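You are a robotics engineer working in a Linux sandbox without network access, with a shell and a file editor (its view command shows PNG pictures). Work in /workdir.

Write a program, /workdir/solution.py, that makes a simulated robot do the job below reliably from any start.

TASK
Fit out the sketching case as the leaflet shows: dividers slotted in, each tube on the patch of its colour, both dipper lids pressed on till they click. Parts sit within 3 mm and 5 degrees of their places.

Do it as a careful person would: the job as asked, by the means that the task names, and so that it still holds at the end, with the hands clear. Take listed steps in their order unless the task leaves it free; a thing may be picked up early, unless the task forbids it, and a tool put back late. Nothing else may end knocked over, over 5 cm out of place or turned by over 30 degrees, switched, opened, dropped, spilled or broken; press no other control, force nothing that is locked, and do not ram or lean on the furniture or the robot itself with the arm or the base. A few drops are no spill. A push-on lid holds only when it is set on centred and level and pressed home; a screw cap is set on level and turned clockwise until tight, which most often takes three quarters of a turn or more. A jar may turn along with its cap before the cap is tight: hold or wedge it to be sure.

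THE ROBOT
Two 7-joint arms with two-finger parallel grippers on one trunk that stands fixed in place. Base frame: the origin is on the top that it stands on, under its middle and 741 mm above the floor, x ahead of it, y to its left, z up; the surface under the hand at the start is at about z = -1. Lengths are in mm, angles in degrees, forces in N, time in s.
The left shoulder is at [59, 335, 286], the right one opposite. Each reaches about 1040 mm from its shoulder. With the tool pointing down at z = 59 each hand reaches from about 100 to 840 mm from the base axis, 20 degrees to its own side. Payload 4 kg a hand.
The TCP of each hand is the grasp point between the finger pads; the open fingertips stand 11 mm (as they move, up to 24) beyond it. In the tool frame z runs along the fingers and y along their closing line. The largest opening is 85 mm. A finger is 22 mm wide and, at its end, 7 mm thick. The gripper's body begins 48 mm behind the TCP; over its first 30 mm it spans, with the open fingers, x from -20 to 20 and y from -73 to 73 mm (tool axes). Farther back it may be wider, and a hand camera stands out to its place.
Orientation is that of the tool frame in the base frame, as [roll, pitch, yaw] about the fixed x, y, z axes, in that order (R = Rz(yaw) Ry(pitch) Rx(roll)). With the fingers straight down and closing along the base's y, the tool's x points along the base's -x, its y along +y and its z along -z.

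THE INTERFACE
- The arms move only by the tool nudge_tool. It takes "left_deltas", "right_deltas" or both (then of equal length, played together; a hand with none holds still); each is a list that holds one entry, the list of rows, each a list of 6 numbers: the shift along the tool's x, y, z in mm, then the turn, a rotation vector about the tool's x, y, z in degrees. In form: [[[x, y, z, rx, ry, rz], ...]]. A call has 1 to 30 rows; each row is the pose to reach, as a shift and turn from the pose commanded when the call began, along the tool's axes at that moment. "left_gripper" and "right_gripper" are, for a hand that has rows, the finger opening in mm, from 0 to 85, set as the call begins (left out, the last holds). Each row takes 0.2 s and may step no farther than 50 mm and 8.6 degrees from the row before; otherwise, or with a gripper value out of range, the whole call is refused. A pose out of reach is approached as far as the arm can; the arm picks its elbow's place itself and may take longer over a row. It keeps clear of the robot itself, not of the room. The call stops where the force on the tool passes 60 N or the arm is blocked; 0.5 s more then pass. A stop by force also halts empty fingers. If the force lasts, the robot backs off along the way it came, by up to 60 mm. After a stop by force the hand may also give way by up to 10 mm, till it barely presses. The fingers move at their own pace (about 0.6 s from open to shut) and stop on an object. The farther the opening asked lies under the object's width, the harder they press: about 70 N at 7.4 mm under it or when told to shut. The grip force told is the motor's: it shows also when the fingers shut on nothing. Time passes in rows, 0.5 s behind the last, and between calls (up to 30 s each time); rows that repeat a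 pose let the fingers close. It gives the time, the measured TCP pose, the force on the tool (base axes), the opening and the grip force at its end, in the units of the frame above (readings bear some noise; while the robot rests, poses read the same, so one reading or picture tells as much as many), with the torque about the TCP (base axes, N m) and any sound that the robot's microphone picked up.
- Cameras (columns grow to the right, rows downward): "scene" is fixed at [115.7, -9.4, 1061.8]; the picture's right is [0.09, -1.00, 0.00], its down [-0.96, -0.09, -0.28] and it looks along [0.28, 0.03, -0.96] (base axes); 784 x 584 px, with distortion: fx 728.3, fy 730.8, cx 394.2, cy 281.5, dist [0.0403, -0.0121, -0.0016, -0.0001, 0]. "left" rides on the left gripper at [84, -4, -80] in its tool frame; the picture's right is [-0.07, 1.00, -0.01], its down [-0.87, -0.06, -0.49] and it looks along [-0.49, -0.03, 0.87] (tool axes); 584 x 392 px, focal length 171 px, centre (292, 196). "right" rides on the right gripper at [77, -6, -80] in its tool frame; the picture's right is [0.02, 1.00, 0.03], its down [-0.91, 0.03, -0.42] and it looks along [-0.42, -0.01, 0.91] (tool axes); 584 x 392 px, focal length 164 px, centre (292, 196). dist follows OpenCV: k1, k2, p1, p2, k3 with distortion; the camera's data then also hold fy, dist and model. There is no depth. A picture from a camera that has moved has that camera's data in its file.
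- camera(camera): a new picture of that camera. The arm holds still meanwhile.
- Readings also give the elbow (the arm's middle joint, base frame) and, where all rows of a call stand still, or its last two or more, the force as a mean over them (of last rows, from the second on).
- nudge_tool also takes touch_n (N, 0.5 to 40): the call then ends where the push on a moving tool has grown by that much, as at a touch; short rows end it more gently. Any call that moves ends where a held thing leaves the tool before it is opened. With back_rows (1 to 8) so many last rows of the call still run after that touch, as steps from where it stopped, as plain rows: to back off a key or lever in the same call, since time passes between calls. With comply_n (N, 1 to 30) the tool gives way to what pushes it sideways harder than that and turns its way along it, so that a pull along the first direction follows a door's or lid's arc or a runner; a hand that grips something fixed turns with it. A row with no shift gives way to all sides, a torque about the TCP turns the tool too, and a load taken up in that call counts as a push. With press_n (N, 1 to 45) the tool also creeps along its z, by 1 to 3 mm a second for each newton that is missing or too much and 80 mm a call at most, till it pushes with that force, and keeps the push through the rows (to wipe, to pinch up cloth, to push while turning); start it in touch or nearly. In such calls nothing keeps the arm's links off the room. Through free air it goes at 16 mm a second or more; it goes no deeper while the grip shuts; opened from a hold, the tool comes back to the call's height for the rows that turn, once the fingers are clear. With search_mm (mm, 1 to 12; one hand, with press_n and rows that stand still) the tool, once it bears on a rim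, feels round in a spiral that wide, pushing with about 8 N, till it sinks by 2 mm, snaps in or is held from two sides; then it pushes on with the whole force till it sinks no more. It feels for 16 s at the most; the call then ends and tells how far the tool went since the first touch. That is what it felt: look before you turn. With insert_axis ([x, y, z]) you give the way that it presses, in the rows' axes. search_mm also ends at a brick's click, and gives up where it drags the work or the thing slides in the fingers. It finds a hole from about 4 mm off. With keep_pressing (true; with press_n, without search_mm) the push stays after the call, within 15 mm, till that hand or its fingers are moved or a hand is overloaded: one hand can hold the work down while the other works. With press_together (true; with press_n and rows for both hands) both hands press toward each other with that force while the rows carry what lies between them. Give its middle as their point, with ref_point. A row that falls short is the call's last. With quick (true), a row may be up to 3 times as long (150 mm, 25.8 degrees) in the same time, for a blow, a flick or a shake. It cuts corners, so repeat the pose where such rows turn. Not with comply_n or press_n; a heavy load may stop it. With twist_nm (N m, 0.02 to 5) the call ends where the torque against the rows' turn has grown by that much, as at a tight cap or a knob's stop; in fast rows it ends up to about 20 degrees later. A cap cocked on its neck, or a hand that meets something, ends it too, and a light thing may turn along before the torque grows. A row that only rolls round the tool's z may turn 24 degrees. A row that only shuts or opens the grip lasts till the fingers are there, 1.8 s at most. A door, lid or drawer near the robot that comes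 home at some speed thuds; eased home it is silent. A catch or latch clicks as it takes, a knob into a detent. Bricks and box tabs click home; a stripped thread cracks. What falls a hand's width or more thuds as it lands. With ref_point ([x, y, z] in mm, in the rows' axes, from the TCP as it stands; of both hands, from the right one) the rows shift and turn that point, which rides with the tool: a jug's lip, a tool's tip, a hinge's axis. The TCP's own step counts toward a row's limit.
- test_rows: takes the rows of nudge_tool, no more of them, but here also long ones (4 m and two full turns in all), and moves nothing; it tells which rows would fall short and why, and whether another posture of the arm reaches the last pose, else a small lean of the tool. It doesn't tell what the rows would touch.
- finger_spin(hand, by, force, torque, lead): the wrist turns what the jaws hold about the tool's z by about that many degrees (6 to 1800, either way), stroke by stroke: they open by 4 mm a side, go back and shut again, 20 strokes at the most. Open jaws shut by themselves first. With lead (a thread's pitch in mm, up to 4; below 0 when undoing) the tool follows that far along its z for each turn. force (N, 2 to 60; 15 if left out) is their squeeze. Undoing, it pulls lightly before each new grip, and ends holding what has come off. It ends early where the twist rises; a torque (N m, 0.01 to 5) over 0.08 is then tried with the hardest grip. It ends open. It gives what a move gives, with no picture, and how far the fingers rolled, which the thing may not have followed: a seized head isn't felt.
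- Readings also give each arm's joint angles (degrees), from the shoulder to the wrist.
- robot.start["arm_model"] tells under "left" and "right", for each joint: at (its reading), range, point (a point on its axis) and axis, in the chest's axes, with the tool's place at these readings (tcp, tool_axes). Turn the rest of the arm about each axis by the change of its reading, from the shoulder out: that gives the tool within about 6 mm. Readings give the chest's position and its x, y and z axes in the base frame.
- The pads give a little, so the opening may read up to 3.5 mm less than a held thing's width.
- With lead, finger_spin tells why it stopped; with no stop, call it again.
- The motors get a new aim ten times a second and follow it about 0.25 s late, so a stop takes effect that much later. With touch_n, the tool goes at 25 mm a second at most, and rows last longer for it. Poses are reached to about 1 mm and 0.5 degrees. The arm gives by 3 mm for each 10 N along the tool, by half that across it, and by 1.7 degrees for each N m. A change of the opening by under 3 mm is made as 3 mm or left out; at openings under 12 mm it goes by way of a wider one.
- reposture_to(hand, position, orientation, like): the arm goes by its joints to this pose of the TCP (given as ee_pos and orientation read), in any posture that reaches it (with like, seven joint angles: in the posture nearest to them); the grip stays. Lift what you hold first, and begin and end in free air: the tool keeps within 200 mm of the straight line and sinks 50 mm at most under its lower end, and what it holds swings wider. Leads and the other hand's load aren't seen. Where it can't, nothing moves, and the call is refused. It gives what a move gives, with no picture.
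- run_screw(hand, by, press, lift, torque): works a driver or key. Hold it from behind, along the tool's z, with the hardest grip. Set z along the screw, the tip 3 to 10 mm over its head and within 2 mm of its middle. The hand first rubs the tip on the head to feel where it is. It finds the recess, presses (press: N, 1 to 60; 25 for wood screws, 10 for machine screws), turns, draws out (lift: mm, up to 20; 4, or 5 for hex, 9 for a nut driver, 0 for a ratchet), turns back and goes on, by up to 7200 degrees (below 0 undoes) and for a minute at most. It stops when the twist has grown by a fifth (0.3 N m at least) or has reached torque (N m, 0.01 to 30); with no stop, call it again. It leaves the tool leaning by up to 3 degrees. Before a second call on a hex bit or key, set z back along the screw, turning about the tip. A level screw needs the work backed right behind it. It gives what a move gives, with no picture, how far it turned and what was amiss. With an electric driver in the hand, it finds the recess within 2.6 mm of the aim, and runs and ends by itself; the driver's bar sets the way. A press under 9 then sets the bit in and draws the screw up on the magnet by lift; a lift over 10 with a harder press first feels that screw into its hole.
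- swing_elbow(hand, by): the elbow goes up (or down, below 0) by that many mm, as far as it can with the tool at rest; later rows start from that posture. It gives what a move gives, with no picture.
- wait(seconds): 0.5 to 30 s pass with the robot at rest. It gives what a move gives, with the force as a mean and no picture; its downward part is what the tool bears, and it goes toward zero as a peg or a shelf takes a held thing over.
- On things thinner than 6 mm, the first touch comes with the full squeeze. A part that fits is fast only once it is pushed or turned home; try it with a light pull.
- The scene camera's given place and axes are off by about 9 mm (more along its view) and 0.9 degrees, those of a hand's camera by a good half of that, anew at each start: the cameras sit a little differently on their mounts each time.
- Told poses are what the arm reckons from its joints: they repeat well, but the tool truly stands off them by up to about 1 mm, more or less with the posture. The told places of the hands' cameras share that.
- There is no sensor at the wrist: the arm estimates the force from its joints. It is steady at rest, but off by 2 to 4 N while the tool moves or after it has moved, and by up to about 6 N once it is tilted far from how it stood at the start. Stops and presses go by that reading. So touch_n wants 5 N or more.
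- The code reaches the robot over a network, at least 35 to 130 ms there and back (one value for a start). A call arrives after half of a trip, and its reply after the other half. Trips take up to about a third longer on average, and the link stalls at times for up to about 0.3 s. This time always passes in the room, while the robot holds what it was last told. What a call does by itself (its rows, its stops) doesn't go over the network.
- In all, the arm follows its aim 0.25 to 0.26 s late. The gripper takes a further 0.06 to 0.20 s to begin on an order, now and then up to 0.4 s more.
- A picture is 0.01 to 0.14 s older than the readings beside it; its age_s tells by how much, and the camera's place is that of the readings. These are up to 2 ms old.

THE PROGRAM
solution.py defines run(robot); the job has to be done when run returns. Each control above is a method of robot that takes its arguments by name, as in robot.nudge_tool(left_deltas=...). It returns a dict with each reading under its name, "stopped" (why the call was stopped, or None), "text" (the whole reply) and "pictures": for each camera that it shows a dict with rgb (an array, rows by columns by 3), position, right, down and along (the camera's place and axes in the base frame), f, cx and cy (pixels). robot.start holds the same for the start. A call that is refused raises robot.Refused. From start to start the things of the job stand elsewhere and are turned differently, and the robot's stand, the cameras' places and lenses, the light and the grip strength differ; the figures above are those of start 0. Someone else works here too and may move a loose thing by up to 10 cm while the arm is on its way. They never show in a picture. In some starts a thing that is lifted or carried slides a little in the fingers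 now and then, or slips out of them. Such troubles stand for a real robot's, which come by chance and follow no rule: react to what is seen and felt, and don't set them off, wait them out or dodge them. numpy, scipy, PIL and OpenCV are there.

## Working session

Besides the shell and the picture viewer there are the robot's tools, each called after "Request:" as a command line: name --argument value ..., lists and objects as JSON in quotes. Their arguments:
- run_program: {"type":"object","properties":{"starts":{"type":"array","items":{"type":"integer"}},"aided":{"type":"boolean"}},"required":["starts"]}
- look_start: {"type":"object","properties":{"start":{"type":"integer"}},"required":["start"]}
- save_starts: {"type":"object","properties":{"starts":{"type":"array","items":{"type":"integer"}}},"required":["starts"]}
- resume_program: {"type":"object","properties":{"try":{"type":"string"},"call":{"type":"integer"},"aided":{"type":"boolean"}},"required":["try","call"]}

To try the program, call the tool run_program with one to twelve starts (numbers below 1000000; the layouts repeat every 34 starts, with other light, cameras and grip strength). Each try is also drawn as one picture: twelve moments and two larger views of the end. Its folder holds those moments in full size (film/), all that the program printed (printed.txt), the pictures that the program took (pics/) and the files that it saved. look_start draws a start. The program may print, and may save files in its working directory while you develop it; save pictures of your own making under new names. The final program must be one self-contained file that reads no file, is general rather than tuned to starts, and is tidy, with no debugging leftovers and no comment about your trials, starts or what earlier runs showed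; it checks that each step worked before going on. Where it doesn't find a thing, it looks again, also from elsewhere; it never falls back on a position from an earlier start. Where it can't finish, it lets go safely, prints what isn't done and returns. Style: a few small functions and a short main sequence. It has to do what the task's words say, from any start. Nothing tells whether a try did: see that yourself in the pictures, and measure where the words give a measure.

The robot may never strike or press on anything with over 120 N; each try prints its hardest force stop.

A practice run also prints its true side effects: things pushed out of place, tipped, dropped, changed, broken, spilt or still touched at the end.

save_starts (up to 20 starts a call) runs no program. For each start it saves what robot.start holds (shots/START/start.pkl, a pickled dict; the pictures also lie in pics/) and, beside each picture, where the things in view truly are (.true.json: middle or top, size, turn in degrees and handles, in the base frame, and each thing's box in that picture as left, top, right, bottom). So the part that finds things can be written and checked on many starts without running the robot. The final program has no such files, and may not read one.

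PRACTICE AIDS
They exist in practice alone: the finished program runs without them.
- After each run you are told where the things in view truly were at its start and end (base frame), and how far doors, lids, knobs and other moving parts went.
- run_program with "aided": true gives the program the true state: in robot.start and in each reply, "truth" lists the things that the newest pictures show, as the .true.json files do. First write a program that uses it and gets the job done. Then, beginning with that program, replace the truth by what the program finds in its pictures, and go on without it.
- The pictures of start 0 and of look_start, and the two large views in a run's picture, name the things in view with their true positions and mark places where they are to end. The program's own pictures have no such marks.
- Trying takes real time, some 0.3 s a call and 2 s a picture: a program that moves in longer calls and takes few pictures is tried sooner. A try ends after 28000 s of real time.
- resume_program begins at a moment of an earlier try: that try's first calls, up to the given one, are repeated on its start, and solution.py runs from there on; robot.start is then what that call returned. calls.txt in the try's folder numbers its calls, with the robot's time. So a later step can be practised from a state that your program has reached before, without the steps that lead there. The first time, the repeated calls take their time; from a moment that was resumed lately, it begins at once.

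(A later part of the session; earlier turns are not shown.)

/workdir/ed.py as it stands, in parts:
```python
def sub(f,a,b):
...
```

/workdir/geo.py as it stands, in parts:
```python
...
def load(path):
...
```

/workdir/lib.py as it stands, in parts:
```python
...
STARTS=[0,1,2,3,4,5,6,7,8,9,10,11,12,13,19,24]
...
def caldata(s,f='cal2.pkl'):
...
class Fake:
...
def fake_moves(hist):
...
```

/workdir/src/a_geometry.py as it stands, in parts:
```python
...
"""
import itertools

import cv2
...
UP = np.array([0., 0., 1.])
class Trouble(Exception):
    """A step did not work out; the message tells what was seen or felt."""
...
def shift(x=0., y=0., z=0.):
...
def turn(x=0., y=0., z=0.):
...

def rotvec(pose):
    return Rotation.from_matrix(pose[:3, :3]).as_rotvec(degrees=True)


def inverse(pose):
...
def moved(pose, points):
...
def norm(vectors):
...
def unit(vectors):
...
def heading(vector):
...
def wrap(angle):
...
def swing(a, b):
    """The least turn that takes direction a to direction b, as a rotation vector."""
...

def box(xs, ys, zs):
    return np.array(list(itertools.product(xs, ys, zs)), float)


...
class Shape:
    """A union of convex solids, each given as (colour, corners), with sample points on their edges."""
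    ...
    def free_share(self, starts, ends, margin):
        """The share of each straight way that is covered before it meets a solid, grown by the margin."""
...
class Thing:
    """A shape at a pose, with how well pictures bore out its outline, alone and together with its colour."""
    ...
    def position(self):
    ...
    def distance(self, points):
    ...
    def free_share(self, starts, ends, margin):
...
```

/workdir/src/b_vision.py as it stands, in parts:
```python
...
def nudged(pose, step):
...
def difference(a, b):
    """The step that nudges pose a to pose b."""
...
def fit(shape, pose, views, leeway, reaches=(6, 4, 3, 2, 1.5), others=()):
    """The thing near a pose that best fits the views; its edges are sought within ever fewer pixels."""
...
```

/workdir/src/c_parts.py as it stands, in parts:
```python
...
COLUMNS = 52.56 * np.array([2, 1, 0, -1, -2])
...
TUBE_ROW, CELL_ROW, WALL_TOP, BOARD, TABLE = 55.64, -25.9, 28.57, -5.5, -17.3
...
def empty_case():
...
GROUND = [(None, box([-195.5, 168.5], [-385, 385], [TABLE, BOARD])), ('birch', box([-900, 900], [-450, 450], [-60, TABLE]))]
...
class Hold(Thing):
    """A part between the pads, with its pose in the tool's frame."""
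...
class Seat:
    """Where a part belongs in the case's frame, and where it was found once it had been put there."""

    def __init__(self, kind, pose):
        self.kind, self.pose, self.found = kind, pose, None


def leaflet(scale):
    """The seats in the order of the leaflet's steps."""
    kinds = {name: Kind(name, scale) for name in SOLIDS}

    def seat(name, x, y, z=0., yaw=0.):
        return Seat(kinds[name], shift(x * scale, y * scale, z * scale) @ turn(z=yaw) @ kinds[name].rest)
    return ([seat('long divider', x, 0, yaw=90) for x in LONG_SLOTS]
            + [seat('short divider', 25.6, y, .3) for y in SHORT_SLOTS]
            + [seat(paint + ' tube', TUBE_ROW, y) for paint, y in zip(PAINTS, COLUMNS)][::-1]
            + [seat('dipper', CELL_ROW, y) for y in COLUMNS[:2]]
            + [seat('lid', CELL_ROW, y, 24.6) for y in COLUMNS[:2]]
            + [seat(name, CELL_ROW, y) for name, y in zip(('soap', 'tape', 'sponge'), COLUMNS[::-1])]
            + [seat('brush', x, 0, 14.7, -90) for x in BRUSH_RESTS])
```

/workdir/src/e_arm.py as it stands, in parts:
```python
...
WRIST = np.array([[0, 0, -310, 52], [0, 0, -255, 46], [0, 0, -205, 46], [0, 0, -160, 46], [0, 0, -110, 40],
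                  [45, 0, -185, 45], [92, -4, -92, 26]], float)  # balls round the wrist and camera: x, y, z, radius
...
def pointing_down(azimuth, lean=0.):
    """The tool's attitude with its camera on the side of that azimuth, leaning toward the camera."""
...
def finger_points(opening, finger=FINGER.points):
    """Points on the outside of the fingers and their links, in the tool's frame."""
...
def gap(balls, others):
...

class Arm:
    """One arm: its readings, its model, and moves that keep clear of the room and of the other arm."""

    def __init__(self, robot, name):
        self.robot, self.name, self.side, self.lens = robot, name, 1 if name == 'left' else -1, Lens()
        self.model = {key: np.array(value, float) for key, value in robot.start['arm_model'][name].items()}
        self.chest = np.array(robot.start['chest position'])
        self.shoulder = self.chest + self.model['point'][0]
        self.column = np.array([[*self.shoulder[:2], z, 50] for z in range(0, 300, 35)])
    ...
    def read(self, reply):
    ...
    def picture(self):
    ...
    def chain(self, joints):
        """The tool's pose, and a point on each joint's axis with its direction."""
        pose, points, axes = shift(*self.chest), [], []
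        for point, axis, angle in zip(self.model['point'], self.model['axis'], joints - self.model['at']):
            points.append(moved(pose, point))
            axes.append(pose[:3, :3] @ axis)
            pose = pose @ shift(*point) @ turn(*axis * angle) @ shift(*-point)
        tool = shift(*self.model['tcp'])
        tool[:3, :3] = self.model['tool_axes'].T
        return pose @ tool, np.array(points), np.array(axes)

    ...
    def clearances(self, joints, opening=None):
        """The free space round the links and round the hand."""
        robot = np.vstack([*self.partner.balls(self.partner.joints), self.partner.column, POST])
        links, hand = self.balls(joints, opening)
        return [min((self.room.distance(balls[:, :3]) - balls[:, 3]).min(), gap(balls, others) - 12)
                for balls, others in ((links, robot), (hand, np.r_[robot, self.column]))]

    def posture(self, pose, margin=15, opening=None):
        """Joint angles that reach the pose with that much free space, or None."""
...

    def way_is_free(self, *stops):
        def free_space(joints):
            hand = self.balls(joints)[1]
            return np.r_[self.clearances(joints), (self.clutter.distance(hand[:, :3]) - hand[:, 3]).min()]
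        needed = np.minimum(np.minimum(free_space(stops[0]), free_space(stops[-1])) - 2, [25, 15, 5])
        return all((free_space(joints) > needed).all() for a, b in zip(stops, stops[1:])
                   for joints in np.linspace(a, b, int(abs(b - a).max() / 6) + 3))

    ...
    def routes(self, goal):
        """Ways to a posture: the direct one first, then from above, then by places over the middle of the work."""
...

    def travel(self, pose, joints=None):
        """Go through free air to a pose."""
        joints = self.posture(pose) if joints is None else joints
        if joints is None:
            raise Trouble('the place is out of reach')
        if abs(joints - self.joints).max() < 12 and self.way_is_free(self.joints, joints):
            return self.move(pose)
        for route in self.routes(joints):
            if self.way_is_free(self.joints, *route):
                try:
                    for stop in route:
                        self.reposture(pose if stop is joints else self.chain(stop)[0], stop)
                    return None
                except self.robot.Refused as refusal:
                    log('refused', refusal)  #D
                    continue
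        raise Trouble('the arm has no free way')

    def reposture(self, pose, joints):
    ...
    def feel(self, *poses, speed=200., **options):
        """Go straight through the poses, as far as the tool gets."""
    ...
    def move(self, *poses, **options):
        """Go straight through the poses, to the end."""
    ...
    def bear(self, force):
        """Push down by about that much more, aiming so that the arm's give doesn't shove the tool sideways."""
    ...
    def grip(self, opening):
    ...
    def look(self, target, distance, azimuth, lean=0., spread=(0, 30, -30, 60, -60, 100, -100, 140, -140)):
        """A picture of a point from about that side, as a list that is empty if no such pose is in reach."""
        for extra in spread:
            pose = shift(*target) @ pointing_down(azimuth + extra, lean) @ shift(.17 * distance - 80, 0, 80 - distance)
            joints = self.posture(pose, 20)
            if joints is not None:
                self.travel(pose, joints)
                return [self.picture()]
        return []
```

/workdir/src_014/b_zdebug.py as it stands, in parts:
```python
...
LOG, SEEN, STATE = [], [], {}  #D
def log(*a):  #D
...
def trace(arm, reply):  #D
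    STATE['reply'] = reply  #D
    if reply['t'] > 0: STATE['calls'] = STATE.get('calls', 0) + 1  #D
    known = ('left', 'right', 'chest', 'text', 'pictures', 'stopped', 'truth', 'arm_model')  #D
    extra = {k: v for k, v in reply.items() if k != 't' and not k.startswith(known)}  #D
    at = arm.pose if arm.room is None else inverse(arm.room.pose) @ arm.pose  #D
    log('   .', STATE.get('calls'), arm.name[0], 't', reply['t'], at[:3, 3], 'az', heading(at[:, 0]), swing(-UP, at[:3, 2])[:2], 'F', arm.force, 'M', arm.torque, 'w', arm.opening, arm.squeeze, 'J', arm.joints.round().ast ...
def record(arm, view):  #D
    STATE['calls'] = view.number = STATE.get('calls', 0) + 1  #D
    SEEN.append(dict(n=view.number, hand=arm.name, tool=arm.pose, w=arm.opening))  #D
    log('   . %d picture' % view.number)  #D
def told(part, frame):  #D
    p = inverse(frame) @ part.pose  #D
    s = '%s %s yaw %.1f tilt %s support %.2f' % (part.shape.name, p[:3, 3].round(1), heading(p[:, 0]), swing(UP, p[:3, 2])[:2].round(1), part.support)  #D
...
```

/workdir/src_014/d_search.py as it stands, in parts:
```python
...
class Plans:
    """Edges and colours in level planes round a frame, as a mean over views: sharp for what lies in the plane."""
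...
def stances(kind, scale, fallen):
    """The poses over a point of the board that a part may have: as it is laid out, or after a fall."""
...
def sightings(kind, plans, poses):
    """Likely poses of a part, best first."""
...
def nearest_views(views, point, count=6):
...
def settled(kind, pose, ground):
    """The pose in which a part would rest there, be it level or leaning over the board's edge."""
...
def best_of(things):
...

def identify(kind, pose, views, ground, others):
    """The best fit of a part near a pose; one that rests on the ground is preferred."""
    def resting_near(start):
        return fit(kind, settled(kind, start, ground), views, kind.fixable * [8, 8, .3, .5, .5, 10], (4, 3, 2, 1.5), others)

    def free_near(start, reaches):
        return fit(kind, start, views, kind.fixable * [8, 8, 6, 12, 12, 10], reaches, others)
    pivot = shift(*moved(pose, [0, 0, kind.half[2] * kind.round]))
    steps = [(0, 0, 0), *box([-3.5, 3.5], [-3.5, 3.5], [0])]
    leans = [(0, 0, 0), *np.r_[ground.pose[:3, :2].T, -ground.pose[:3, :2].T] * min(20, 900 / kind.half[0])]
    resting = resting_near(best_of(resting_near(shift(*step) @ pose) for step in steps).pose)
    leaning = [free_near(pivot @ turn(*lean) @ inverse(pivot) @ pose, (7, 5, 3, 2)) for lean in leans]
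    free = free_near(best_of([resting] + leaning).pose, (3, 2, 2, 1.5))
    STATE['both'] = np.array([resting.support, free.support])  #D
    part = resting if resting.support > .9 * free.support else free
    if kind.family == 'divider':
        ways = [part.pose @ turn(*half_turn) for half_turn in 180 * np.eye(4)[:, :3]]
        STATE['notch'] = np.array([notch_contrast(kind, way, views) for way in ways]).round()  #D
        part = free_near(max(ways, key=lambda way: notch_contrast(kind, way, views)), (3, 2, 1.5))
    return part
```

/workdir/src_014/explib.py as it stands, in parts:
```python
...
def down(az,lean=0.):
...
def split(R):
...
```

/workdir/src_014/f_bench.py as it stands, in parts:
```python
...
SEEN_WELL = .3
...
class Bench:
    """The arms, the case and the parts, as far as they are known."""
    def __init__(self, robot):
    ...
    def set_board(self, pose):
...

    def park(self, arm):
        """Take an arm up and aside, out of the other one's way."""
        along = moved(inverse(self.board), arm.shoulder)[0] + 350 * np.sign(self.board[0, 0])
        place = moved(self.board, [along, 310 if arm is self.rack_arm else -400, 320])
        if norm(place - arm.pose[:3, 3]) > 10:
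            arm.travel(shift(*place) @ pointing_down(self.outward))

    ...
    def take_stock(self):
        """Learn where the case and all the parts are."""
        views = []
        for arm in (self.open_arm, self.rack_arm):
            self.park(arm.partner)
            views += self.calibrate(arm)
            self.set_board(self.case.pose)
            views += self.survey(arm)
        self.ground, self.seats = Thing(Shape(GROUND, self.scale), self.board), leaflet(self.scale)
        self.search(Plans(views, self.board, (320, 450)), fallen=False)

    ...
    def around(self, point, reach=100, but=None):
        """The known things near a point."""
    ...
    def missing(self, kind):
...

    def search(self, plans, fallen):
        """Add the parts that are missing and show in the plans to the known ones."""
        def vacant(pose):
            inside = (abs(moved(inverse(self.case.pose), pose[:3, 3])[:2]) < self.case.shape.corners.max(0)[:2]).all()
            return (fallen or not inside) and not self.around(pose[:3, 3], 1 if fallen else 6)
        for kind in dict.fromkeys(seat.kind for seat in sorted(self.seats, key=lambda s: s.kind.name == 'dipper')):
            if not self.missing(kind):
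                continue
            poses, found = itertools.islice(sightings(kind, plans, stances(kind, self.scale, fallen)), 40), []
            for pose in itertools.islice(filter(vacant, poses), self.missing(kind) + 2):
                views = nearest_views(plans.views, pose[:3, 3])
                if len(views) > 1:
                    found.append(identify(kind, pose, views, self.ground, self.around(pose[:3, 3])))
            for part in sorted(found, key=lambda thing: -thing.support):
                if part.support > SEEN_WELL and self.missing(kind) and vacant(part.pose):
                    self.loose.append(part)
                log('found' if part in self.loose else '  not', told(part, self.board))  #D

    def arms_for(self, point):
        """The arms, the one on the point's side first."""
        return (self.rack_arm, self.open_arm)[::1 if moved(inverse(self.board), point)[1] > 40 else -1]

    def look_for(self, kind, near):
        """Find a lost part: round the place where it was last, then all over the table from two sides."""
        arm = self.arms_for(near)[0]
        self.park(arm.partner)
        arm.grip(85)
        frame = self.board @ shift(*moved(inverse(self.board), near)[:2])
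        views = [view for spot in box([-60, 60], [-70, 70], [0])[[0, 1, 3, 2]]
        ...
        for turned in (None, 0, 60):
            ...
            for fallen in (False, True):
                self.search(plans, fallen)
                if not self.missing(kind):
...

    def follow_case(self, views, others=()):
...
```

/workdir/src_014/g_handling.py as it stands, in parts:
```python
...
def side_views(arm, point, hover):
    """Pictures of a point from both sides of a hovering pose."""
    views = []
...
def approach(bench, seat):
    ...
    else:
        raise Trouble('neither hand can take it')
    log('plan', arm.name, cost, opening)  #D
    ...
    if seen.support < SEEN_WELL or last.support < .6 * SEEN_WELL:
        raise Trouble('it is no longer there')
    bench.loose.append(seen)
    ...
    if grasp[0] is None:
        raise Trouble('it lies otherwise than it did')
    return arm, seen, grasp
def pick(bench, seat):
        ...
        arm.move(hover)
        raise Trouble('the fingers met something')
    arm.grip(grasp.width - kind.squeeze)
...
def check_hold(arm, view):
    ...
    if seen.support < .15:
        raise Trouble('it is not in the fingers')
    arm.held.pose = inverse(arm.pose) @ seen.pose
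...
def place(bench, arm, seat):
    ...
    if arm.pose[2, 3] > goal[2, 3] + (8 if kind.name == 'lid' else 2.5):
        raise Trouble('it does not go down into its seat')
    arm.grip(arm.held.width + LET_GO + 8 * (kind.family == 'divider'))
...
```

Request:
resume_program --try "014_start8" --call 535 --aided true

```text
start 8: the program ran to its end; ended at 872 s after 17 calls; force stops 0; side effects: the hand isn't clear of sb lid1; picture: runs/015_start8/film.png
truly, at the start (base frame, mm): long divider middle [487.0, -168.0, 26.0], turned 6.0 degrees; long divider middle [491.0, -204.0, 26.0], turned 6.0 degrees; short divider middle [495.0, -243.0, 26.0], turned -174.0 degrees; short divider middle [499.0, -281.0, 26.0], turned -174.0 degrees; short divider middle [504.0, -320.0, 26.0], turned 6.0 degrees; short divider middle [508.0, -358.0, 26.0], turned 6.0 degrees; yellow gouache tube middle [411.0, 343.0, 19.0], turned -77.0 degrees; red gouache tube middle [273.0, 298.0, 15.0], turned -76.0 degrees; blue gouache tube middle [499.0, 367.0, 19.0], turned -161.0 degrees; green gouache tube middle [633.0, 298.0, 19.0], turned 176.0 degrees; white gouache tube middle [566.0, 338.0, 19.0], turned 11.0 degrees; water dipper middle [645.0, 206.0, 23.0], turned 25.0 degrees; travel brush middle [647.0, -272.0, 21.0], turned -84.0 degrees; water dipper middle [356.0, 164.0, 23.0], turned 92.0 degrees; travel brush middle [696.0, -267.0, 21.0], turned -84.0 degrees; round sponge middle [388.0, 245.0, 20.0]
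truly, at the end (base frame, mm): long divider middle [497.0, 4.0, 24.0], turned 96.0 degrees; long divider middle [550.0, 9.0, 24.0], turned 96.0 degrees; short divider middle [465.0, 78.0, 24.0], turned -174.0 degrees; short divider middle [470.0, 27.0, 24.0], turned -174.0 degrees; short divider middle [476.0, -24.0, 24.0], turned -174.0 degrees; short divider middle [481.0, -76.0, 24.0], turned -174.0 degrees; yellow gouache tube middle [399.0, 337.0, 19.0], turned -78.0 degrees; red gouache tube middle [234.0, 295.0, 8.0], turned -89.0 degrees; blue gouache tube middle [544.0, 375.0, 12.0], turned 27.0 degrees; green gouache tube middle [436.0, 52.0, 25.0], turned 96.0 degrees; white gouache tube middle [438.0, 99.0, 25.0], turned 98.0 degrees; water dipper middle [530.0, -46.0, 28.0], turned 23.0 degrees; travel brush middle [647.0, -272.0, 21.0], turned -84.0 degrees; water dipper middle [539.0, -97.0, 28.0], turned 66.0 degrees; travel brush middle [696.0, -267.0, 21.0], turned -84.0 degrees; round sponge middle [388.0, 245.0, 20.0]
ion: [179.7, 0.0, 6.2]
right_contact_force: [0.0, -0.5, 1.0]
right_mean force: [-0.06, -0.47, 1.02]
right_ft_torque: [0.04, -0.06, -0.03]
right_width: 16.0
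right_finger_force: 0.0
right_joint angles: [3.5, 5.8, 1.5, 95.5, 0.1, 78.7, 4.3]
right_elbow: [103.1, -333.0, 703.9]
left joints allow a turn about the tool's z of: [170.0, -230.0]
the left tool went since the first touch: [3.5, 1.0, 0.0]
chest position: [0.1, 0.0, 286.0]
chest axes: [[1.0, 0.0, 0.0002], [0.0, 1.0, 0.0], [-0.0002, 0.0, 1.0]]
```

```bash
cd /workdir && cut -c1-420 runs/015_start8/log.txt; ls runs/015_start8/pics | tail -8
```

```text
 . 1 l t 836.1 [535.4 -96.6 68.9] az -69.0 [-0. 0.] F [-0.6 0. 1.1] M [-0.12 -0.08 0.05] w 41.2 19.6 J [41 57 -1 58 1 65 27] stopped in row 1 (left hand): the force on the tool changed by as much as was asked; the commanded pose now lies on the row's line, as far along as the tool got 
 . 2 r t 836.1 [ 410.7 -317.4 333.3] az 6.2 [-0.3 -0.03] F [ 0. -0.4 1. ] M [ 0.02 -0.04 -0.02] w 16.0 0.0 J [ 4 6 2 96 0 79 4] stopped in row 1 (left hand): the force on the tool changed by as much as was asked; the commanded pose now lies on the row's line, as far along as the tool got 
 . 1 picture
 . 2 l t 854.4 [-30.51 103.48 50.33] az 103.68 [ 0.34 -0.12] F [-3.3 2.6 9.4] M [-0.13 -0.18 0.03] w 41.2 19.7 J [40 58 -2 58 2 64 28]  {'the left tool went since the first touch': [3.5, 1.0, 0.0]}
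 . 3 picture
 . 4 l t 856.0 [-30.72 104.31 51.53] az 104.68 [ 0.34 -0.12] F [-0.8 -0.1 -0.6] M [-0.06 0.02 0.06] w 41.2 18.7 J [40 58 -2 57 2 64 27]  
 . 5 l t 857.0 [-30.52 104.29 51.33] az 104.68 [ 0.34 -0.12] F [-0.8 -0.1 -0.5] M [-0.07 0.04 0.05] w 50.4 0.1 J [40 58 -2 57 2 64 27]  
 . 6 l t 858.0 [-30.5 104.48 76.43] az 104.68 [ 0.34 -0.12] F [-1.2 1.8 1.3] M [-0.36 -0.12 0.03] w 50.4 0.1 J [40 56 -2 56 2 67 27]  
 . 7 l t 859.0 [-30.6 104.5 76.43] az 104.68 [ 0.34 -0.12] F [-1.3 1.8 1.3] M [-0.32 -0.13 0.04] w 12.4 0.1 J [40 56 -2 56 2 67 27]  
 . 8 picture
 . 9 l t 862.1 [-30.55 104.99 62.03] az 104.68 [ 0.34 -0.12] F [-0.3 0. 1.9] M [-0.03 0.22 0.13] w 12.4 0.0 J [40 58 -2 57 2 66 27] stopped in row 12 (left hand): the force on the tool changed by as much as was asked; the commanded pose now lies on the row's line, as far along as the tool got 
 . 10 l t 863.3 [-30.47 104.78 61.83] az 104.68 [0.68 0.18] F [-1.2 -0.5 7. ] M [-0.11 -0.04 0.14] w 12.4 0.0 J [40 57 -2 57 2 65 27]  
 . 11 l t 864.5 [-30.49 104.58 60.53] az 104.68 [0.75 0.3 ] F [-1.6 1.2 13.8] M [-0.1 0.15 0.11] w 12.4 0.1 J [40 57 -2 58 2 64 27]  {'heard': 'snap'}
 . 12 l t 865.8 [-30.48 104.68 60.33] az 104.68 [0.82 0.42] F [-1.6 1.6 19.8] M [-0.03 0.2 0.14] w 12.4 0.1 J [40 57 -2 58 2 64 27]  
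 . 13 l t 867.0 [-30.38 104.67 60.23] az 104.68 [1.16 0.72] F [-1.3 0.7 26.5] M [-0.01 0.25 0.06] w 12.4 0.7 J [40 57 -2 59 2 63 27]  
 . 14 l t 868.2 [-30.28 104.66 60.13] az 104.68 [1.42 0.89] F [-1. 1.5 33.7] M [-0.08 0.35 0.05] w 12.8 0.2 J [40 56 -2 59 2 63 27]  
 . 15 l t 871.0 [-30.35 104.97 61.53] az 104.68 [ 0.34 -0.12] F [-0.8 1.1 1.5] M [-0.24 0.01 0.04] w 12.4 0.1 J [40 58 -2 57 2 66 27]  
 . 16 l t 872.0 [-30.91 105.33 76.73] az 104.68 [ 0.44 -0.09] F [-0.9 1.6 0.2] M [-0.4 -0.01 0.07] w 12.4 0.1 J [40 56 -3 56 2 68 27]  
 . 17 picture
585_left.json
585_left.png
587_left.json
587_left.png
592_left.json
592_left.png
602_left.json
602_left.png
```

```bash
cd /workdir && rm src/g_handling.py && cat > src/g_planning.py <<'E'
# ---------------------------------------------------------------- choosing a grasp

HOVER, LET_GO = 55, 4  # height from which a part is looked at; least opening beyond its width to let it go
HIGHEST_DROP, REGRASP = 28, 38  # costs, in mm of drop: the most for setting a part in; that of setting it aside first
Plan = collections.namedtuple('Plan', 'cost grasp tool opening')


def tilt(tool):
    return norm(swing(tool[:3, 2], -UP))


def effort(start, tool):
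    """A cost for turning the tool to a pose, which favours an upright one."""
    return tilt(tool) / 4 + norm(difference(start, tool)[3:]) / 90


def finger_room(things, tool, *openings):
    points = moved(tool, np.vstack([finger_points(opening) for opening in openings]))
    return min([thing.distance(points).min() for thing in things], default=99)


def above(bench, tool, hold, height):
    """The tool's pose raised until the part that it holds is that high over the case's floor."""
    return shift(z=bench.case.position[2] + height - moved(tool @ hold.pose, hold.shape.corners)[:, 2].min()) @ tool


def hover_pose(bench, tool):
    hover = tool @ shift(z=-HOVER)
    return shift(z=max(0, bench.board[2, 3] + 75 - hover[2, 3])) @ hover


def headroom(bench, tool, opening):
    """How far above a pose the fingers have to stay, not to meet the case or what is in it."""
    points = moved(tool, finger_points(opening))
    points = points[points[:, 2] < points[:, 2].min() + 25]
    things = bench.ground, *bench.around(points.mean(0), 45)
    return 40 * (1 - min(thing.free_share(points + 40 * UP, points, .7).min() for thing in things))


def release_pose(bench, target, hold):
    """The lowest tool pose from which to let a part go onto its target; a tube's flat end goes down first."""
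    part, back = bench.case.pose @ target, inverse(hold.pose)
    end, axis = moved(part, [-hold.shape.half[0], 0, 0]), unit(np.cross(part[:3, 0], UP))
    for angle in range(21 if hold.shape.family == 'tube' else 1):
        tool = about(end, angle * axis) @ part @ back
        rise = headroom(bench, tool, hold.width + LET_GO)
        if rise < 1:
            break
    return shift(z=rise) @ tool


def way_in(bench, arm, seat, hold, start):
    """The cost and the best of the part's equal poses in a seat that the arm can reach with this hold, or None."""
    options = []
    for symmetry in seat.kind.symmetries:
        tool = bench.case.pose @ seat.pose @ symmetry @ inverse(hold.pose)
        if tilt(tool) < 32:
            options.append((headroom(bench, tool, hold.width + LET_GO) + effort(start, tool), seat.pose @ symmetry))
    for cost, target in cheapest(options):
        if cost < HIGHEST_DROP and arm.reaches(release_pose(bench, target, hold)):
            return cost, target
    return REGRASP, None


def plan_grasp(bench, arm, part, seat):
    """The best way for an arm to take a part for its seat, or None."""
    kind, things = part.shape, bench.around(part.position, 120, part)

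    def crowding(tool, width, spare):
        return ((16 - spare) / 2 + 2 * max(0, 4 - finger_room(things, tool, width, width + spare)) ** 2
                + 10 * max(0, 1.5 - finger_room([bench.ground], tool, width, width + spare)) ** 2)
    options, best = [], None
    for symmetry, grasp in itertools.product(kind.symmetries, kind.grasps):
        tool = part.pose @ symmetry @ grasp.tool
        if tool[2, 2] < -.66:
            roll = abs(wrap(heading(tool[:, 0]) - heading(tool[:3, 3] - arm.shoulder)))
            options.append((grasp.cost + tilt(tool) / 8 + roll / 90, grasp, tool))
    for least, grasp, tool in cheapest(options):
        bound = best.cost if best else 150
        if least > bound - 3:
            break
        cost, spare = min((least + crowding(tool, grasp.hold.width, spare), spare) for spare in (16, 11, 6))
        opening = grasp.hold.width + grasp.spare + spare
        if cost < bound and all(arm.posture(pose, 6, opening) is not None for pose in (tool, hover_pose(bench, tool))):
            cost += way_in(bench, arm, seat, grasp.hold, tool)[0]
            if cost < bound:
                best = Plan(cost, grasp, tool, opening)
    return best


def spare_place(bench, arm):
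    """A tool pose that sets the held part on a free place of the board, as nearly at rest as the arm can."""
    hold, things, spots = arm.held, bench.around(bench.board[:3, 3], 999), []
    footprint = box(np.linspace(-1, 1, 9) * hold.shape.half[0], np.linspace(-1, 1, 4) * (hold.shape.half[1] + 12), [0])
    for x, y, yaw in itertools.product(range(-120, 121, 20), range(-330, -170, 20), range(0, 360, 45)):
        spot = bench.board @ shift(x, y, BOARD * bench.scale) @ turn(z=yaw) @ hold.shape.rest
        room = min(thing.distance(moved(spot, footprint)).min() for thing in things)
        spots.append((abs(x) / 40 - min(room, 30), spot))
    for (_, spot), most in itertools.product(cheapest(spots)[:30], (45, 30, 15, 0)):
        tool = min((spot @ symmetry @ inverse(hold.pose) for symmetry in hold.shape.symmetries),
                   key=lambda pose: effort(arm.pose, pose))
        tool = about(spot[:3, 3], unit(swing(tool[:3, 2], -UP)) * max(0, tilt(tool) - most)) @ tool
        tool = above(bench, tool, hold, BOARD * bench.scale)
        if headroom(bench, tool, hold.width + LET_GO) < 6 and arm.reaches(tool):
            return tool
    raise Trouble('there is no place to set it down')


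E
cat > src/h_handling.py <<'E'
# ---------------------------------------------------------------- taking a part and setting it down

def side_views(arm, point, hover):
    """Pictures of a point from both sides of a hovering pose."""
    views = []
    for side in sorted((-65, 65), key=lambda y: norm(moved(hover, [0, y, 0]) - arm.pose[:3, 3])):
        for back in (40, 0, -50):
            pose = shift(*point[:2], hover[2, 3] + 10) @ pointing_down(heading(hover[:, 0])) @ shift(-back, side)
            if arm.visit(pose):
                views.append(arm.picture())
                break
    return views


def choose(bench, seat):
    """A loose part for the seat, the arm that can take it, and how."""
    parts = [part for part in bench.loose if part.shape is seat.kind]
    for part in sorted(parts, key=lambda p: norm(p.position - bench.case.position) - 20 * p.position[2] * seat.kind.round):
        for arm in bench.arms_for(part.position):
            bench.park(arm.partner)
            plan = plan_grasp(bench, arm, part, seat)
            if plan:
                log('plan', arm.name, plan.cost, plan.opening, 'tilt', tilt(plan.tool))  #D
                return part, arm, plan
    raise Trouble('neither hand can take it' if parts else 'it is nowhere to be seen')


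def look_closely(bench, arm, part, hover):
    """Hover over a loose part and see how it lies."""
    views = side_views(arm, part.position, hover)
    arm.travel(hover, 2)
    views.append(arm.picture())
    bench.lose(part)
    others = bench.around(part.position)
    seen = identify(part.shape, part.pose, views, others, bench.ground)
    last = fit(part.shape, seen.pose, views[-1:], [.5] * 6, (1.5,), others)
    log('seen', told(seen, bench.board), 'moved', difference(part.pose, seen.pose), STATE['both'], 'last', last.outlined, len(views))  #D
    if seen.support < SEEN_WELL or last.outlined < .5 * seen.outlined:
        raise Trouble('it is no longer there')
    bench.loose.append(seen)
    return seen


def pick(bench, seat):
    """Take up a part for the seat; gives the arm that holds it."""
    part, arm, plan = choose(bench, seat)
    arm.grip(plan.opening)
    part = look_closely(bench, arm, part, hover_pose(bench, plan.tool))
    plan = plan_grasp(bench, arm, part, seat)
    if not plan:
        raise Trouble('it lies otherwise than it did')
    if abs(plan.opening - arm.opening) > 2:
        arm.grip(plan.opening)
    if norm(difference(arm.pose, hover_pose(bench, plan.tool))) > 8:
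        arm.travel(hover_pose(bench, plan.tool), 2)
    arm.move(plan.tool @ shift(z=-35))
    arm.feel(plan.tool, touch_n=7)
    bench.lose(part)
    if norm(arm.pose[:3, 3] - plan.tool[:3, 3]) > 3:
        raise Trouble('the fingers met something')
    hold = plan.grasp.hold
    arm.grip(hold.width - seat.kind.squeeze)
    log('gripped', seat.kind.name, arm.opening - hold.width, arm.squeeze)  #D
    off_aim = nudged(np.eye(4), difference(plan.tool, arm.pose) * [1, 0, 1, 0, 1, 0])
    arm.held = Hold(seat.kind, inverse(off_aim) @ hold.pose, hold.width)
    arm.move(shift(z=12) @ arm.pose, speed=30)
    arm.move(above(bench, arm.pose, arm.held, 55), speed=100)
    check_hold(arm, arm.picture())
    return arm


def check_hold(arm, view):
    """See that the part is still in the fingers, and how it sits there now."""
    kind, pose = arm.held.shape, arm.pose @ arm.held.pose
    seen = fit(kind, pose, [view], kind.fixable * [1, .5, .7, .5, 1, .5], (3, 2, 1.5))
    slid = best_of(fit(kind, nudged(pose, step), [view], kind.fixable * [6, .5, 4, .5, 10, .5], (7, 5, 3, 2, 1.5))
                   for step in np.r_[np.eye(6)[::2], -np.eye(6)[::2]] * [7, 0, 5, 0, 400 / kind.half[0], 0])
    log('hold', difference(pose, seen.pose), seen.outlined, 'slid', difference(pose, slid.pose), slid.outlined, 'w', arm.opening - arm.held.width, arm.squeeze)  #D
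    if seen.outlined < .8 * slid.outlined:
        log('SLID')  #D
        seen = slid
    felt = arm.squeeze > 5 and arm.opening > 2
    if not (seen.support > SEEN_WELL if kind.name == 'sponge' else felt):
        arm.held = None
        raise Trouble('it is not in the fingers')
    arm.held.pose = inverse(arm.pose) @ seen.pose
    return seen


def aim(bench, arm, target):
    """The tool pose from which to let the part go, from one picture of both the part and the case."""
    view = arm.picture()
    bench.follow_case([view], [check_hold(arm, view)])
    return release_pose(bench, target, arm.held)


def lower(arm, goal):
    """Lower the part; where it lands on an edge, sway it under a light push. Tells whether it went down."""
    arm.feel(goal, touch_n=6)
    for sway in (0, 1, 2):
        if arm.pose[2, 3] < goal[2, 3] + 2.5:
            break
        log('sway', sway, difference(goal, arm.pose))  #D
        arm.bear(8)
        steps = sway * np.array([[0, 1], [0, -1], [1, 0], [-1, 0], [0, 0]])
        arm.feel(*(arm.pose @ shift(*step) for step in steps), speed=6)
        arm.bear(-8)
        arm.feel(shift(z=goal[2, 3] - arm.pose[2, 3]) @ arm.pose, speed=10, touch_n=6)
    return arm.pose[2, 3] < goal[2, 3] + 3.5


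def let_go(bench, arm):
    """Open the fingers as wide as there is room, and lift the hand clear."""
    things, width = [bench.ground, *bench.around(arm.pose[:3, 3])], arm.held.width
    arm.grip(width + next((extra for extra in (16, 12, 8) if finger_room(things, arm.pose, width + extra) > .3), LET_GO))
    arm.held = None
    bench.rise(arm)


def place(bench, arm, seat):
    """Carry the held part to its seat and set it in."""
    target = way_in(bench, arm, seat, arm.held, arm.pose)[1]
    if target is None:
        raise Trouble('it needs a better grip')
    arm.travel(above(bench, release_pose(bench, target, arm.held), arm.held, 50))
    for _ in range(2):
        arm.move(above(bench, aim(bench, arm, target), arm.held, WALL_TOP * bench.scale + 7))
        goal = aim(bench, arm, target)
        if norm((goal - arm.pose)[:2, 3]) > 1.5:
            arm.move(above(bench, goal, arm.held, WALL_TOP * bench.scale + 7))
        if lower(arm, goal):
            log('down', seat.kind.name, difference(bench.case.pose @ target, arm.pose @ arm.held.pose), 'short', arm.pose[2, 3] - goal[2, 3])  #D
            return let_go(bench, arm)
        arm.move(above(bench, arm.pose, arm.held, 50), speed=60)
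    raise Trouble('it does not go down into its seat')


def put_aside(bench, arm):
    """Set the held part down on the board."""
    tool = spare_place(bench, arm)
    arm.travel(above(bench, tool, arm.held, 50))
    arm.feel(tool, touch_n=6)
    bench.last_place = tool[:3, 3]
    let_go(bench, arm)


E
cat > src/i_job.py <<'E'
# ---------------------------------------------------------------- checking and correcting

def locate(bench, seat, views):
    """The part that shows in or near a seat, or None."""
    pose = bench.case.pose @ seat.pose
    others = [thing for thing in bench.around(pose[:3, 3]) if thing.shape is not seat.kind or norm(thing.position - pose[:3, 3]) > 15]
    part = identify(seat.kind, pose, views, others)
    log('SEAT', seat.kind.name, difference(pose, part.pose) * seat.kind.fixable, 'support', part.support, STATE['both'])  #D
    return part if part.support > .6 * SEEN_WELL else None


def misfit(bench, seat, part):
    """How far a part is from its place, as a share of the 3 mm and 5 degrees that are allowed."""
    miss = difference(bench.case.pose @ seat.pose, part.pose) * seat.kind.fixable
    return max(norm(miss[:3]) / 3, norm(miss[3:]) / 5)


def touch_top(bench, arm, part, goal):
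    """Set the fingertips on a part that lies in the case, on a spot from where it can be slid to the goal."""
    kind = part.shape
    level = shift(*(part.position - goal[:3, 3])) @ about(goal[:3, 3], rotvec(part.pose @ inverse(goal)) * UP) @ goal
    tools = [level @ kind.pressing @ turn(z=spin) for spin in range(0, 360, 90 if kind.round else 180)]
    tools = [shift(*(goal - level)[:2, 3] * share) @ tool for share in (0, .3, .6, 1) for tool in tools]
    tool = min(tools, key=lambda pose: effort(arm.pose, pose) + 99 * (finger_room([bench.case], pose, kind.straddle) < .7))
    arm.grip(kind.straddle)
    arm.travel(shift(z=40) @ tool)
    arm.feel(shift(z=4) @ tool, touch_n=5)
    if not arm.stopped:
        arm.feel(shift(z=min(0, goal[2, 3] - level[2, 3]) - 3) @ tool, speed=10, touch_n=5)


def slide_home(bench, arm, seat, part):
    """Bear lightly on a part and slide it to its place."""
    goal = bench.case.pose @ seat.pose
    touch_top(bench, arm, part, goal)
    spin = rotvec(goal @ inverse(part.pose)) * UP * (not seat.kind.round)
    end = shift(*(goal - part.pose)[:2, 3]) @ about(part.position, spin) @ arm.pose
    force = 12 if seat.kind.family == 'divider' else 5
    arm.bear(force)
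    for _ in range(2):
        arm.feel(shift(z=arm.pose[2, 3] - end[2, 3]) @ end, speed=5)
    arm.bear(-force)
    bench.rise(arm)


def press_lid(bench, arm, lid):
    """Press a lid ever harder until it clicks."""
    touch_top(bench, arm, lid, lid.pose)
    start, pushed = arm.force[2], 0
    while not arm.clicked and arm.force[2] - start < 42 and pushed < 70:
        arm.bear(7)
        pushed += 7
    arm.bear(-pushed)
    bench.rise(arm)


def settle(bench, arm, seat):
    """Look at the part in its seat, press it on if it is a lid, and slide it until it is well within its limits."""
    for allowed in (.55, .55, .7, .7, .95, .95):
        point = moved(bench.case.pose, seat.pose[:3, 3])
        views = [arm.picture()] + side_views(arm, point, arm.pose)
        bench.follow_case(views, [Thing(seat.kind, bench.case.pose @ seat.pose)])
        part = locate(bench, seat, views)
        if part is None:
            raise Trouble('it is not in its seat')
        if seat.kind.name == 'lid' and not arm.clicked:
            press_lid(bench, arm, part)
        elif misfit(bench, seat, part) > allowed:
            slide_home(bench, arm, seat, part)
        else:
            seat.found = inverse(bench.case.pose) @ part.pose
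            return
    bench.loose.append(part)
    raise Trouble('it does not sit as it should')


# ---------------------------------------------------------------- the job

def recover(bench):
    """After a trouble: hands up, nothing in them, and the case's place known."""
    for arm in bench.arms:
        carried = arm.held
        with contextlib.suppress(Trouble):
            bench.rise(arm)
            if carried:
                bench.last_place = arm.pose[:3, 3]
                check_hold(arm, arm.picture())
                put_aside(bench, arm)


def fill(bench, seat):
    """Put a part in its seat, beginning anew after each trouble."""
    for _ in range(6):
        try:
            if bench.missing(seat.kind):
                bench.look_for(seat.kind)
            arm = pick(bench, seat)
            arm.clicked = False
            place(bench, arm, seat.on_base())
            bench.last_place = arm.pose[:3, 3]
            return settle(bench, arm, seat)
        except Trouble as trouble:
            print(f'{seat.kind.name}: {trouble}')
            log('TROUBLE', seat.kind.name, trouble)  #D
            recover(bench)
            if any(arm.held for arm in bench.arms): raise Trouble('stuck')  #D
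            if 'nowhere' in str(trouble) or 'neither' in str(trouble): return  #D


def run(robot):
    bench = Bench(robot)
    bench.take_stock()
    finish(bench)


def finish(bench):
    for seat in bench.seats:
        if seat.found is None and (seat.base is None or seat.base.found is not None):
            dump(bench, seat.kind.name)  #D
            fill(bench, seat)
    for arm in bench.arms:
        bench.park(arm)
    dump(bench, 'end')  #D
    print('Not done:', [seat.kind.name for seat in bench.seats if seat.found is None])
E
cat >> src/b_zdebug.py <<'E'
def dump(bench, name):  #D
    log('====', name, 'call', STATE['calls'], 'cpu', time.process_time())  #D
    STATE['bench'] = bench  #D
    STATE.setdefault('moments', {})[STATE['calls']] = dict(case=bench.case.pose, loose=[(p.shape.name, p.pose) for p in bench.loose], found=[s.found for s in bench.seats])  #D
    save()  #D
def save():  #D
    bench = STATE.get('bench')  #D
    if bench: start = bench.arms[0].robot.start  #D
    if bench: pickle.dump(dict(seen=SEEN, moments=STATE['moments'], model=start['arm_model'], chest=start['chest position'], scale=bench.scale, board=bench.board, case=bench.case.pose, lens={a.name: (a.lens.mount, a.lens.balance) for a in bench.arms}), open('state.pkl', 'wb'))  #D
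E
python3 - <<'E'
from ed import sub
sub('b_zdebug',"    log('   . %d picture' % view.number)  #D\n","    log('   . %d picture' % view.number)  #D\n    save()  #D\n")
sub('b_zdebug',"arm.stopped or ''","(arm.stopped or '').split('as much as')[0]")
sub('a_geometry',"import itertools\n","import collections\nimport contextlib\nimport itertools\n")
sub('a_geometry','''def rotvec(''','''def about(point, angles):
    return shift(*point) @ turn(*angles) @ shift(*-point)


def rotvec(''')
sub('a_geometry','''def box(''','''def cheapest(options):
    return sorted(options, key=lambda option: option[0])


def box(''')
sub('e_arm',"pose @ shift(*point) @ turn(*axis * angle) @ shift(*-point)","pose @ about(point, axis * angle)")
sub('c_parts','''        self.kind, self.pose, self.found = kind, pose, None
''','''        self.kind, self.pose, self.base, self.found = kind, pose, base, None

    def on_base(self):
        """The seat, centred on the part that it lies on, if there is one."""
        return Seat(self.kind, shift(*(self.base.found - self.pose)[:2, 3]) @ self.pose) if self.base else self
''')
sub('c_parts',"def __init__(self, kind, pose):\n        self.kind,","def __init__(self, kind, pose, base=None):\n        self.kind,")
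sub('c_parts','''yaw=0.):
        return Seat(kinds[name], shift(x * scale, y * scale, z * scale) @ turn(z=yaw) @ kinds[name].rest)
''','''yaw=0., base=None):
        return Seat(kinds[name], shift(x * scale, y * scale, z * scale) @ turn(z=yaw) @ kinds[name].rest, base)
    dippers = [seat('dipper', CELL_ROW, y) for y in COLUMNS[:2]]
''')
sub('c_parts','''            + [seat('dipper', CELL_ROW, y) for y in COLUMNS[:2]]
            + [seat('lid', CELL_ROW, y, 24.6) for y in COLUMNS[:2]]
''','''            + dippers + [seat('lid', CELL_ROW, y, 24.6, base=dipper) for y, dipper in zip(COLUMNS, dippers)]
''')
sub('d_search','''def identify(kind, pose, views, ground, others):
    """The best fit of a part near a pose; one that rests on the ground is preferred."""
    def resting_near(start):
        return fit(kind, settled(kind, start, ground), views, kind.fixable * [8, 8, .3, .5, .5, 10], (4, 3, 2, 1.5), others)
''','''def identify(kind, pose, views, others, ground=None):
    """The best fit of a part near a pose; one that rests on the ground, else at the pose's height, is preferred."""
    def resting_near(start):
        start = settled(kind, start, ground) if ground else start
        return fit(kind, start, views, kind.fixable * [8, 8, .7, .5, .5, 10], (4, 3, 2, 1.5), others)
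''')
sub('d_search',"pivot = shift(*moved(pose, [0, 0, kind.half[2] * kind.round]))","pivot = moved(pose, [0, 0, kind.half[2] * kind.round])")
sub('d_search',"pivot @ turn(*lean) @ inverse(pivot) @ pose","about(pivot, lean) @ pose")
sub('d_search',"resting.support > .9 * free.support","resting.support > (1.05 if kind.half[0] > 60 else .9) * free.support")
sub('e_arm','''        return [min((self.room.distance(balls[:, :3]) - balls[:, 3]).min(), gap(balls, others) - 12)
                for balls, others in ((links, robot), (hand, np.r_[robot, self.column]))]
''','''        return (min(clearance(self.room, links), gap(links, robot) - 12),
                min(clearance(self.room, hand), gap(hand, np.r_[robot, self.column]) - 12,
                    clearance(self.clutter, hand[:len(WRIST)]) + 15))
''')
sub('e_arm','''class Arm:''','''def clearance(thing, balls):
    return (thing.distance(balls[:, :3]) - balls[:, 3]).min()


class Arm:''')
sub('e_arm','''            hand = self.balls(joints)[1]
            return np.r_[self.clearances(joints), (self.clutter.distance(hand[:, :3]) - hand[:, 3]).min()]
''','''            return np.r_[self.clearances(joints), clearance(self.clutter, self.balls(joints)[1])]
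''')
sub('e_arm','''    def way_is_free(''','''    def reaches(self, pose):
        """Whether the arm can come straight down to a pose."""
        return all(self.posture(shift(z=rise) @ pose) is not None for rise in (0, 55))

    def way_is_free(''')
sub('e_arm','''    def travel(self, pose, joints=None):
        """Go through free air to a pose."""
        joints = self.posture(pose) if joints is None else joints
        if joints is None:
            raise Trouble('the place is out of reach')
        if abs(joints - self.joints).max() < 12 and self.way_is_free(self.joints, joints):
            return self.move(pose)
        for route in self.routes(joints):
            if self.way_is_free(self.joints, *route):
                try:
                    for stop in route:
                        self.reposture(pose if stop is joints else self.chain(stop)[0], stop)
                    return None
                except self.robot.Refused as refusal:
                    log('refused', refusal)  #D
                    continue
        raise Trouble('the arm has no free way')
''','''    def visit(self, pose, margin=15):
        """Go through free air to a pose; tells whether there was a way."""
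        joints = self.posture(pose, margin)
        if joints is None:
            return False
        if abs(joints - self.joints).max() < 12 and self.way_is_free(self.joints, joints):
            self.move(pose)
            return True
        for route in self.routes(joints):
            if self.way_is_free(self.joints, *route):
                with contextlib.suppress(self.robot.Refused):
                    for stop in route:
                        self.reposture(pose if stop is joints else self.chain(stop)[0], stop)
                    return True
                log('refused')  #D
        return False

    def travel(self, pose, margin=15):
        if not self.visit(pose, margin):
            raise Trouble('the arm has no free way there')
''')
sub('e_arm','''            joints = self.posture(pose, 20)
            if joints is not None:
                self.travel(pose, joints)
                return''','''            if self.visit(pose, 20):
                return''')
sub('f_bench',"self.search(Plans(views, self.board, (320, 450)), fallen=False)","""plans = Plans(views, self.board, (320, 450))
        for kind in sorted(dict.fromkeys(seat.kind for seat in self.seats), key=lambda k: k.name == 'dipper'):
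            self.search(kind, plans, fallen=False)""")
s=open('src/f_bench.py').read()
a=s.index('    def search(self');b=s.index('    def arms_for')
s=s[:a]+'''    def lose(self, part):
        """Forget where a loose part lies; it would be looked for there first."""
        self.loose.remove(part)
        self.last_place = part.position

    def search(self, kind, plans, fallen):
        """Add the missing parts of a kind that show in the plans to the known ones."""
        def vacant(pose):
            inside = (abs(moved(inverse(self.case.pose), pose[:3, 3])[:2]) < self.case.shape.corners.max(0)[:2]).all()
            return (fallen or not inside) and not self.around(pose[:3, 3], 1 if fallen else 6)
        poses, found = itertools.islice(sightings(kind, plans, stances(kind, self.scale, fallen)), 40), []
        for pose in itertools.islice(filter(vacant, poses), self.missing(kind) + 2):
            views = nearest_views(plans.views, pose[:3, 3])
            if len(views) > 1:
                found.append(identify(kind, pose, views, self.around(pose[:3, 3]), self.ground))
        for part in sorted(found, key=lambda thing: -thing.support):
            if part.support > SEEN_WELL and self.missing(kind) and vacant(part.pose):
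                self.loose.append(part)
            log('found' if part in self.loose else '  not', told(part, self.board))  #D

'''+s[b:]
open('src/f_bench.py','w').write(s)
sub('f_bench','''kind, near):''','''kind):''')
sub('f_bench','''self.arms_for(near)[0]''','''self.arms_for(self.last_place)[0]''')
sub('f_bench','''inverse(self.board), near)''','''inverse(self.board), self.last_place)''')
sub('f_bench','''self.search(plans, fallen)''','''self.search(kind, plans, fallen)''')
sub('f_bench','''    def park(self''','''    def rise(self, arm):
        """Lift a hand straight up, clear of all that lies on the table."""
        lift = self.board[2, 3] + 85 - arm.pose[2, 3]
        if lift > 3:
            arm.move(shift(z=lift / 4) @ arm.pose, shift(z=lift) @ arm.pose, speed=100)

    def park(self''')
E
cat > t15.py <<'E'
from lib import *
from multiprocessing import Pool
FD=pickle.load(open('found2.pkl','rb'))
def bench(s):
    hist=[];fake_moves(hist);D=caldata(s);b=Bench(Fake(s));b.scale=sc=np.mean(list(D['sc'].values()));b.case=Thing(Shape(empty_case(),sc),D['case']['left']);b.set_board(b.case.pose)
    b.ground,b.seats=Thing(Shape(GROUND,sc),b.board),leaflet(sc);K={x.kind.name:x.kind for x in b.seats}
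    b.loose=[Thing(K[n],P) for n in FD[s] for P in FD[s][n]];return b
def one(s):
    b=bench(s);line=[];t=time.time()
    for seat in b.seats:
        try:
            part,arm,(cost,g,tool,op)=choose(b,seat)
            arm.opening=op;h=hover_pose(b,tool);n=len(side_views(arm,part.position,h));arm.travel(h,2);b.loose.remove(part)
            arm.held=g.hold;arm.move(above(b,tool,g.hold,55));T=way_in(b,arm,seat,g.hold,tool)[1];st=T is None
            G=spare_place(b,arm) if st else release_pose(b,T,g.hold)
            arm.travel(above(b,G,g.hold,50));arm.held=None
            if cost>25 or st or n==0: line.append('%s%s%d%s%s t%d'%(seat.kind.name[:2],arm.name[0].upper(),cost,'*'*(2-n),'S'*st,tilt(tool)))
        except Trouble as e:
            line.append(seat.kind.name+':'+str(e))
            for a in b.arms: a.held=None
        seat.found=seat.pose
    print(s,*line,'%.0fs'%(time.time()-t),sep='  ',flush=True)
if __name__=='__main__':
    import cProfile
    if 'P' in os.environ: cProfile.run('one(1)',sort='cumtime')
    else: Pool(2).map(one,[int(a) for a in sys.argv[1:]] or STARTS,1)
E
python3 build.py && time python3 t15.py
```

```text
1411 lines
1  grR27 t7  blR29 t10  19s
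0  whR67**S t44  grR48 t7  blR27 t16  27s
2  blue tube:neither hand can take it  diR30 t26  diR31** t28  liR40 t15  24s
3  grR49S t2  19s
4  grR27 t6  blR70 t12  17s
5  grR28 t15  taR56S t26  19s
6  blR57*S t17  spR55**S t20  21s
7  blR39* t22  reR128* t17  16s
9  blL94* t27  17s
8  reL28 t5  25s
10  blue tube:neither hand can take it  reR34 t1  yeR43 t16  brL10** t27  brL24** t35  24s
11  blR56**S t30  yeR43*S t5  liR102* t15  brL11** t29  brL21** t29  20s
12  blR55*S t23  brL21** t33  20s
13  blR27* t15  taR31* t13  23s
24  blR28 t17  yeR49*S t16  diR55*S t15  21s
19  blL26 t7  yeL34 t16  liL55* t15  40s
real	3m22.838s
user	6m28.731s
sys	0m0.709s
```

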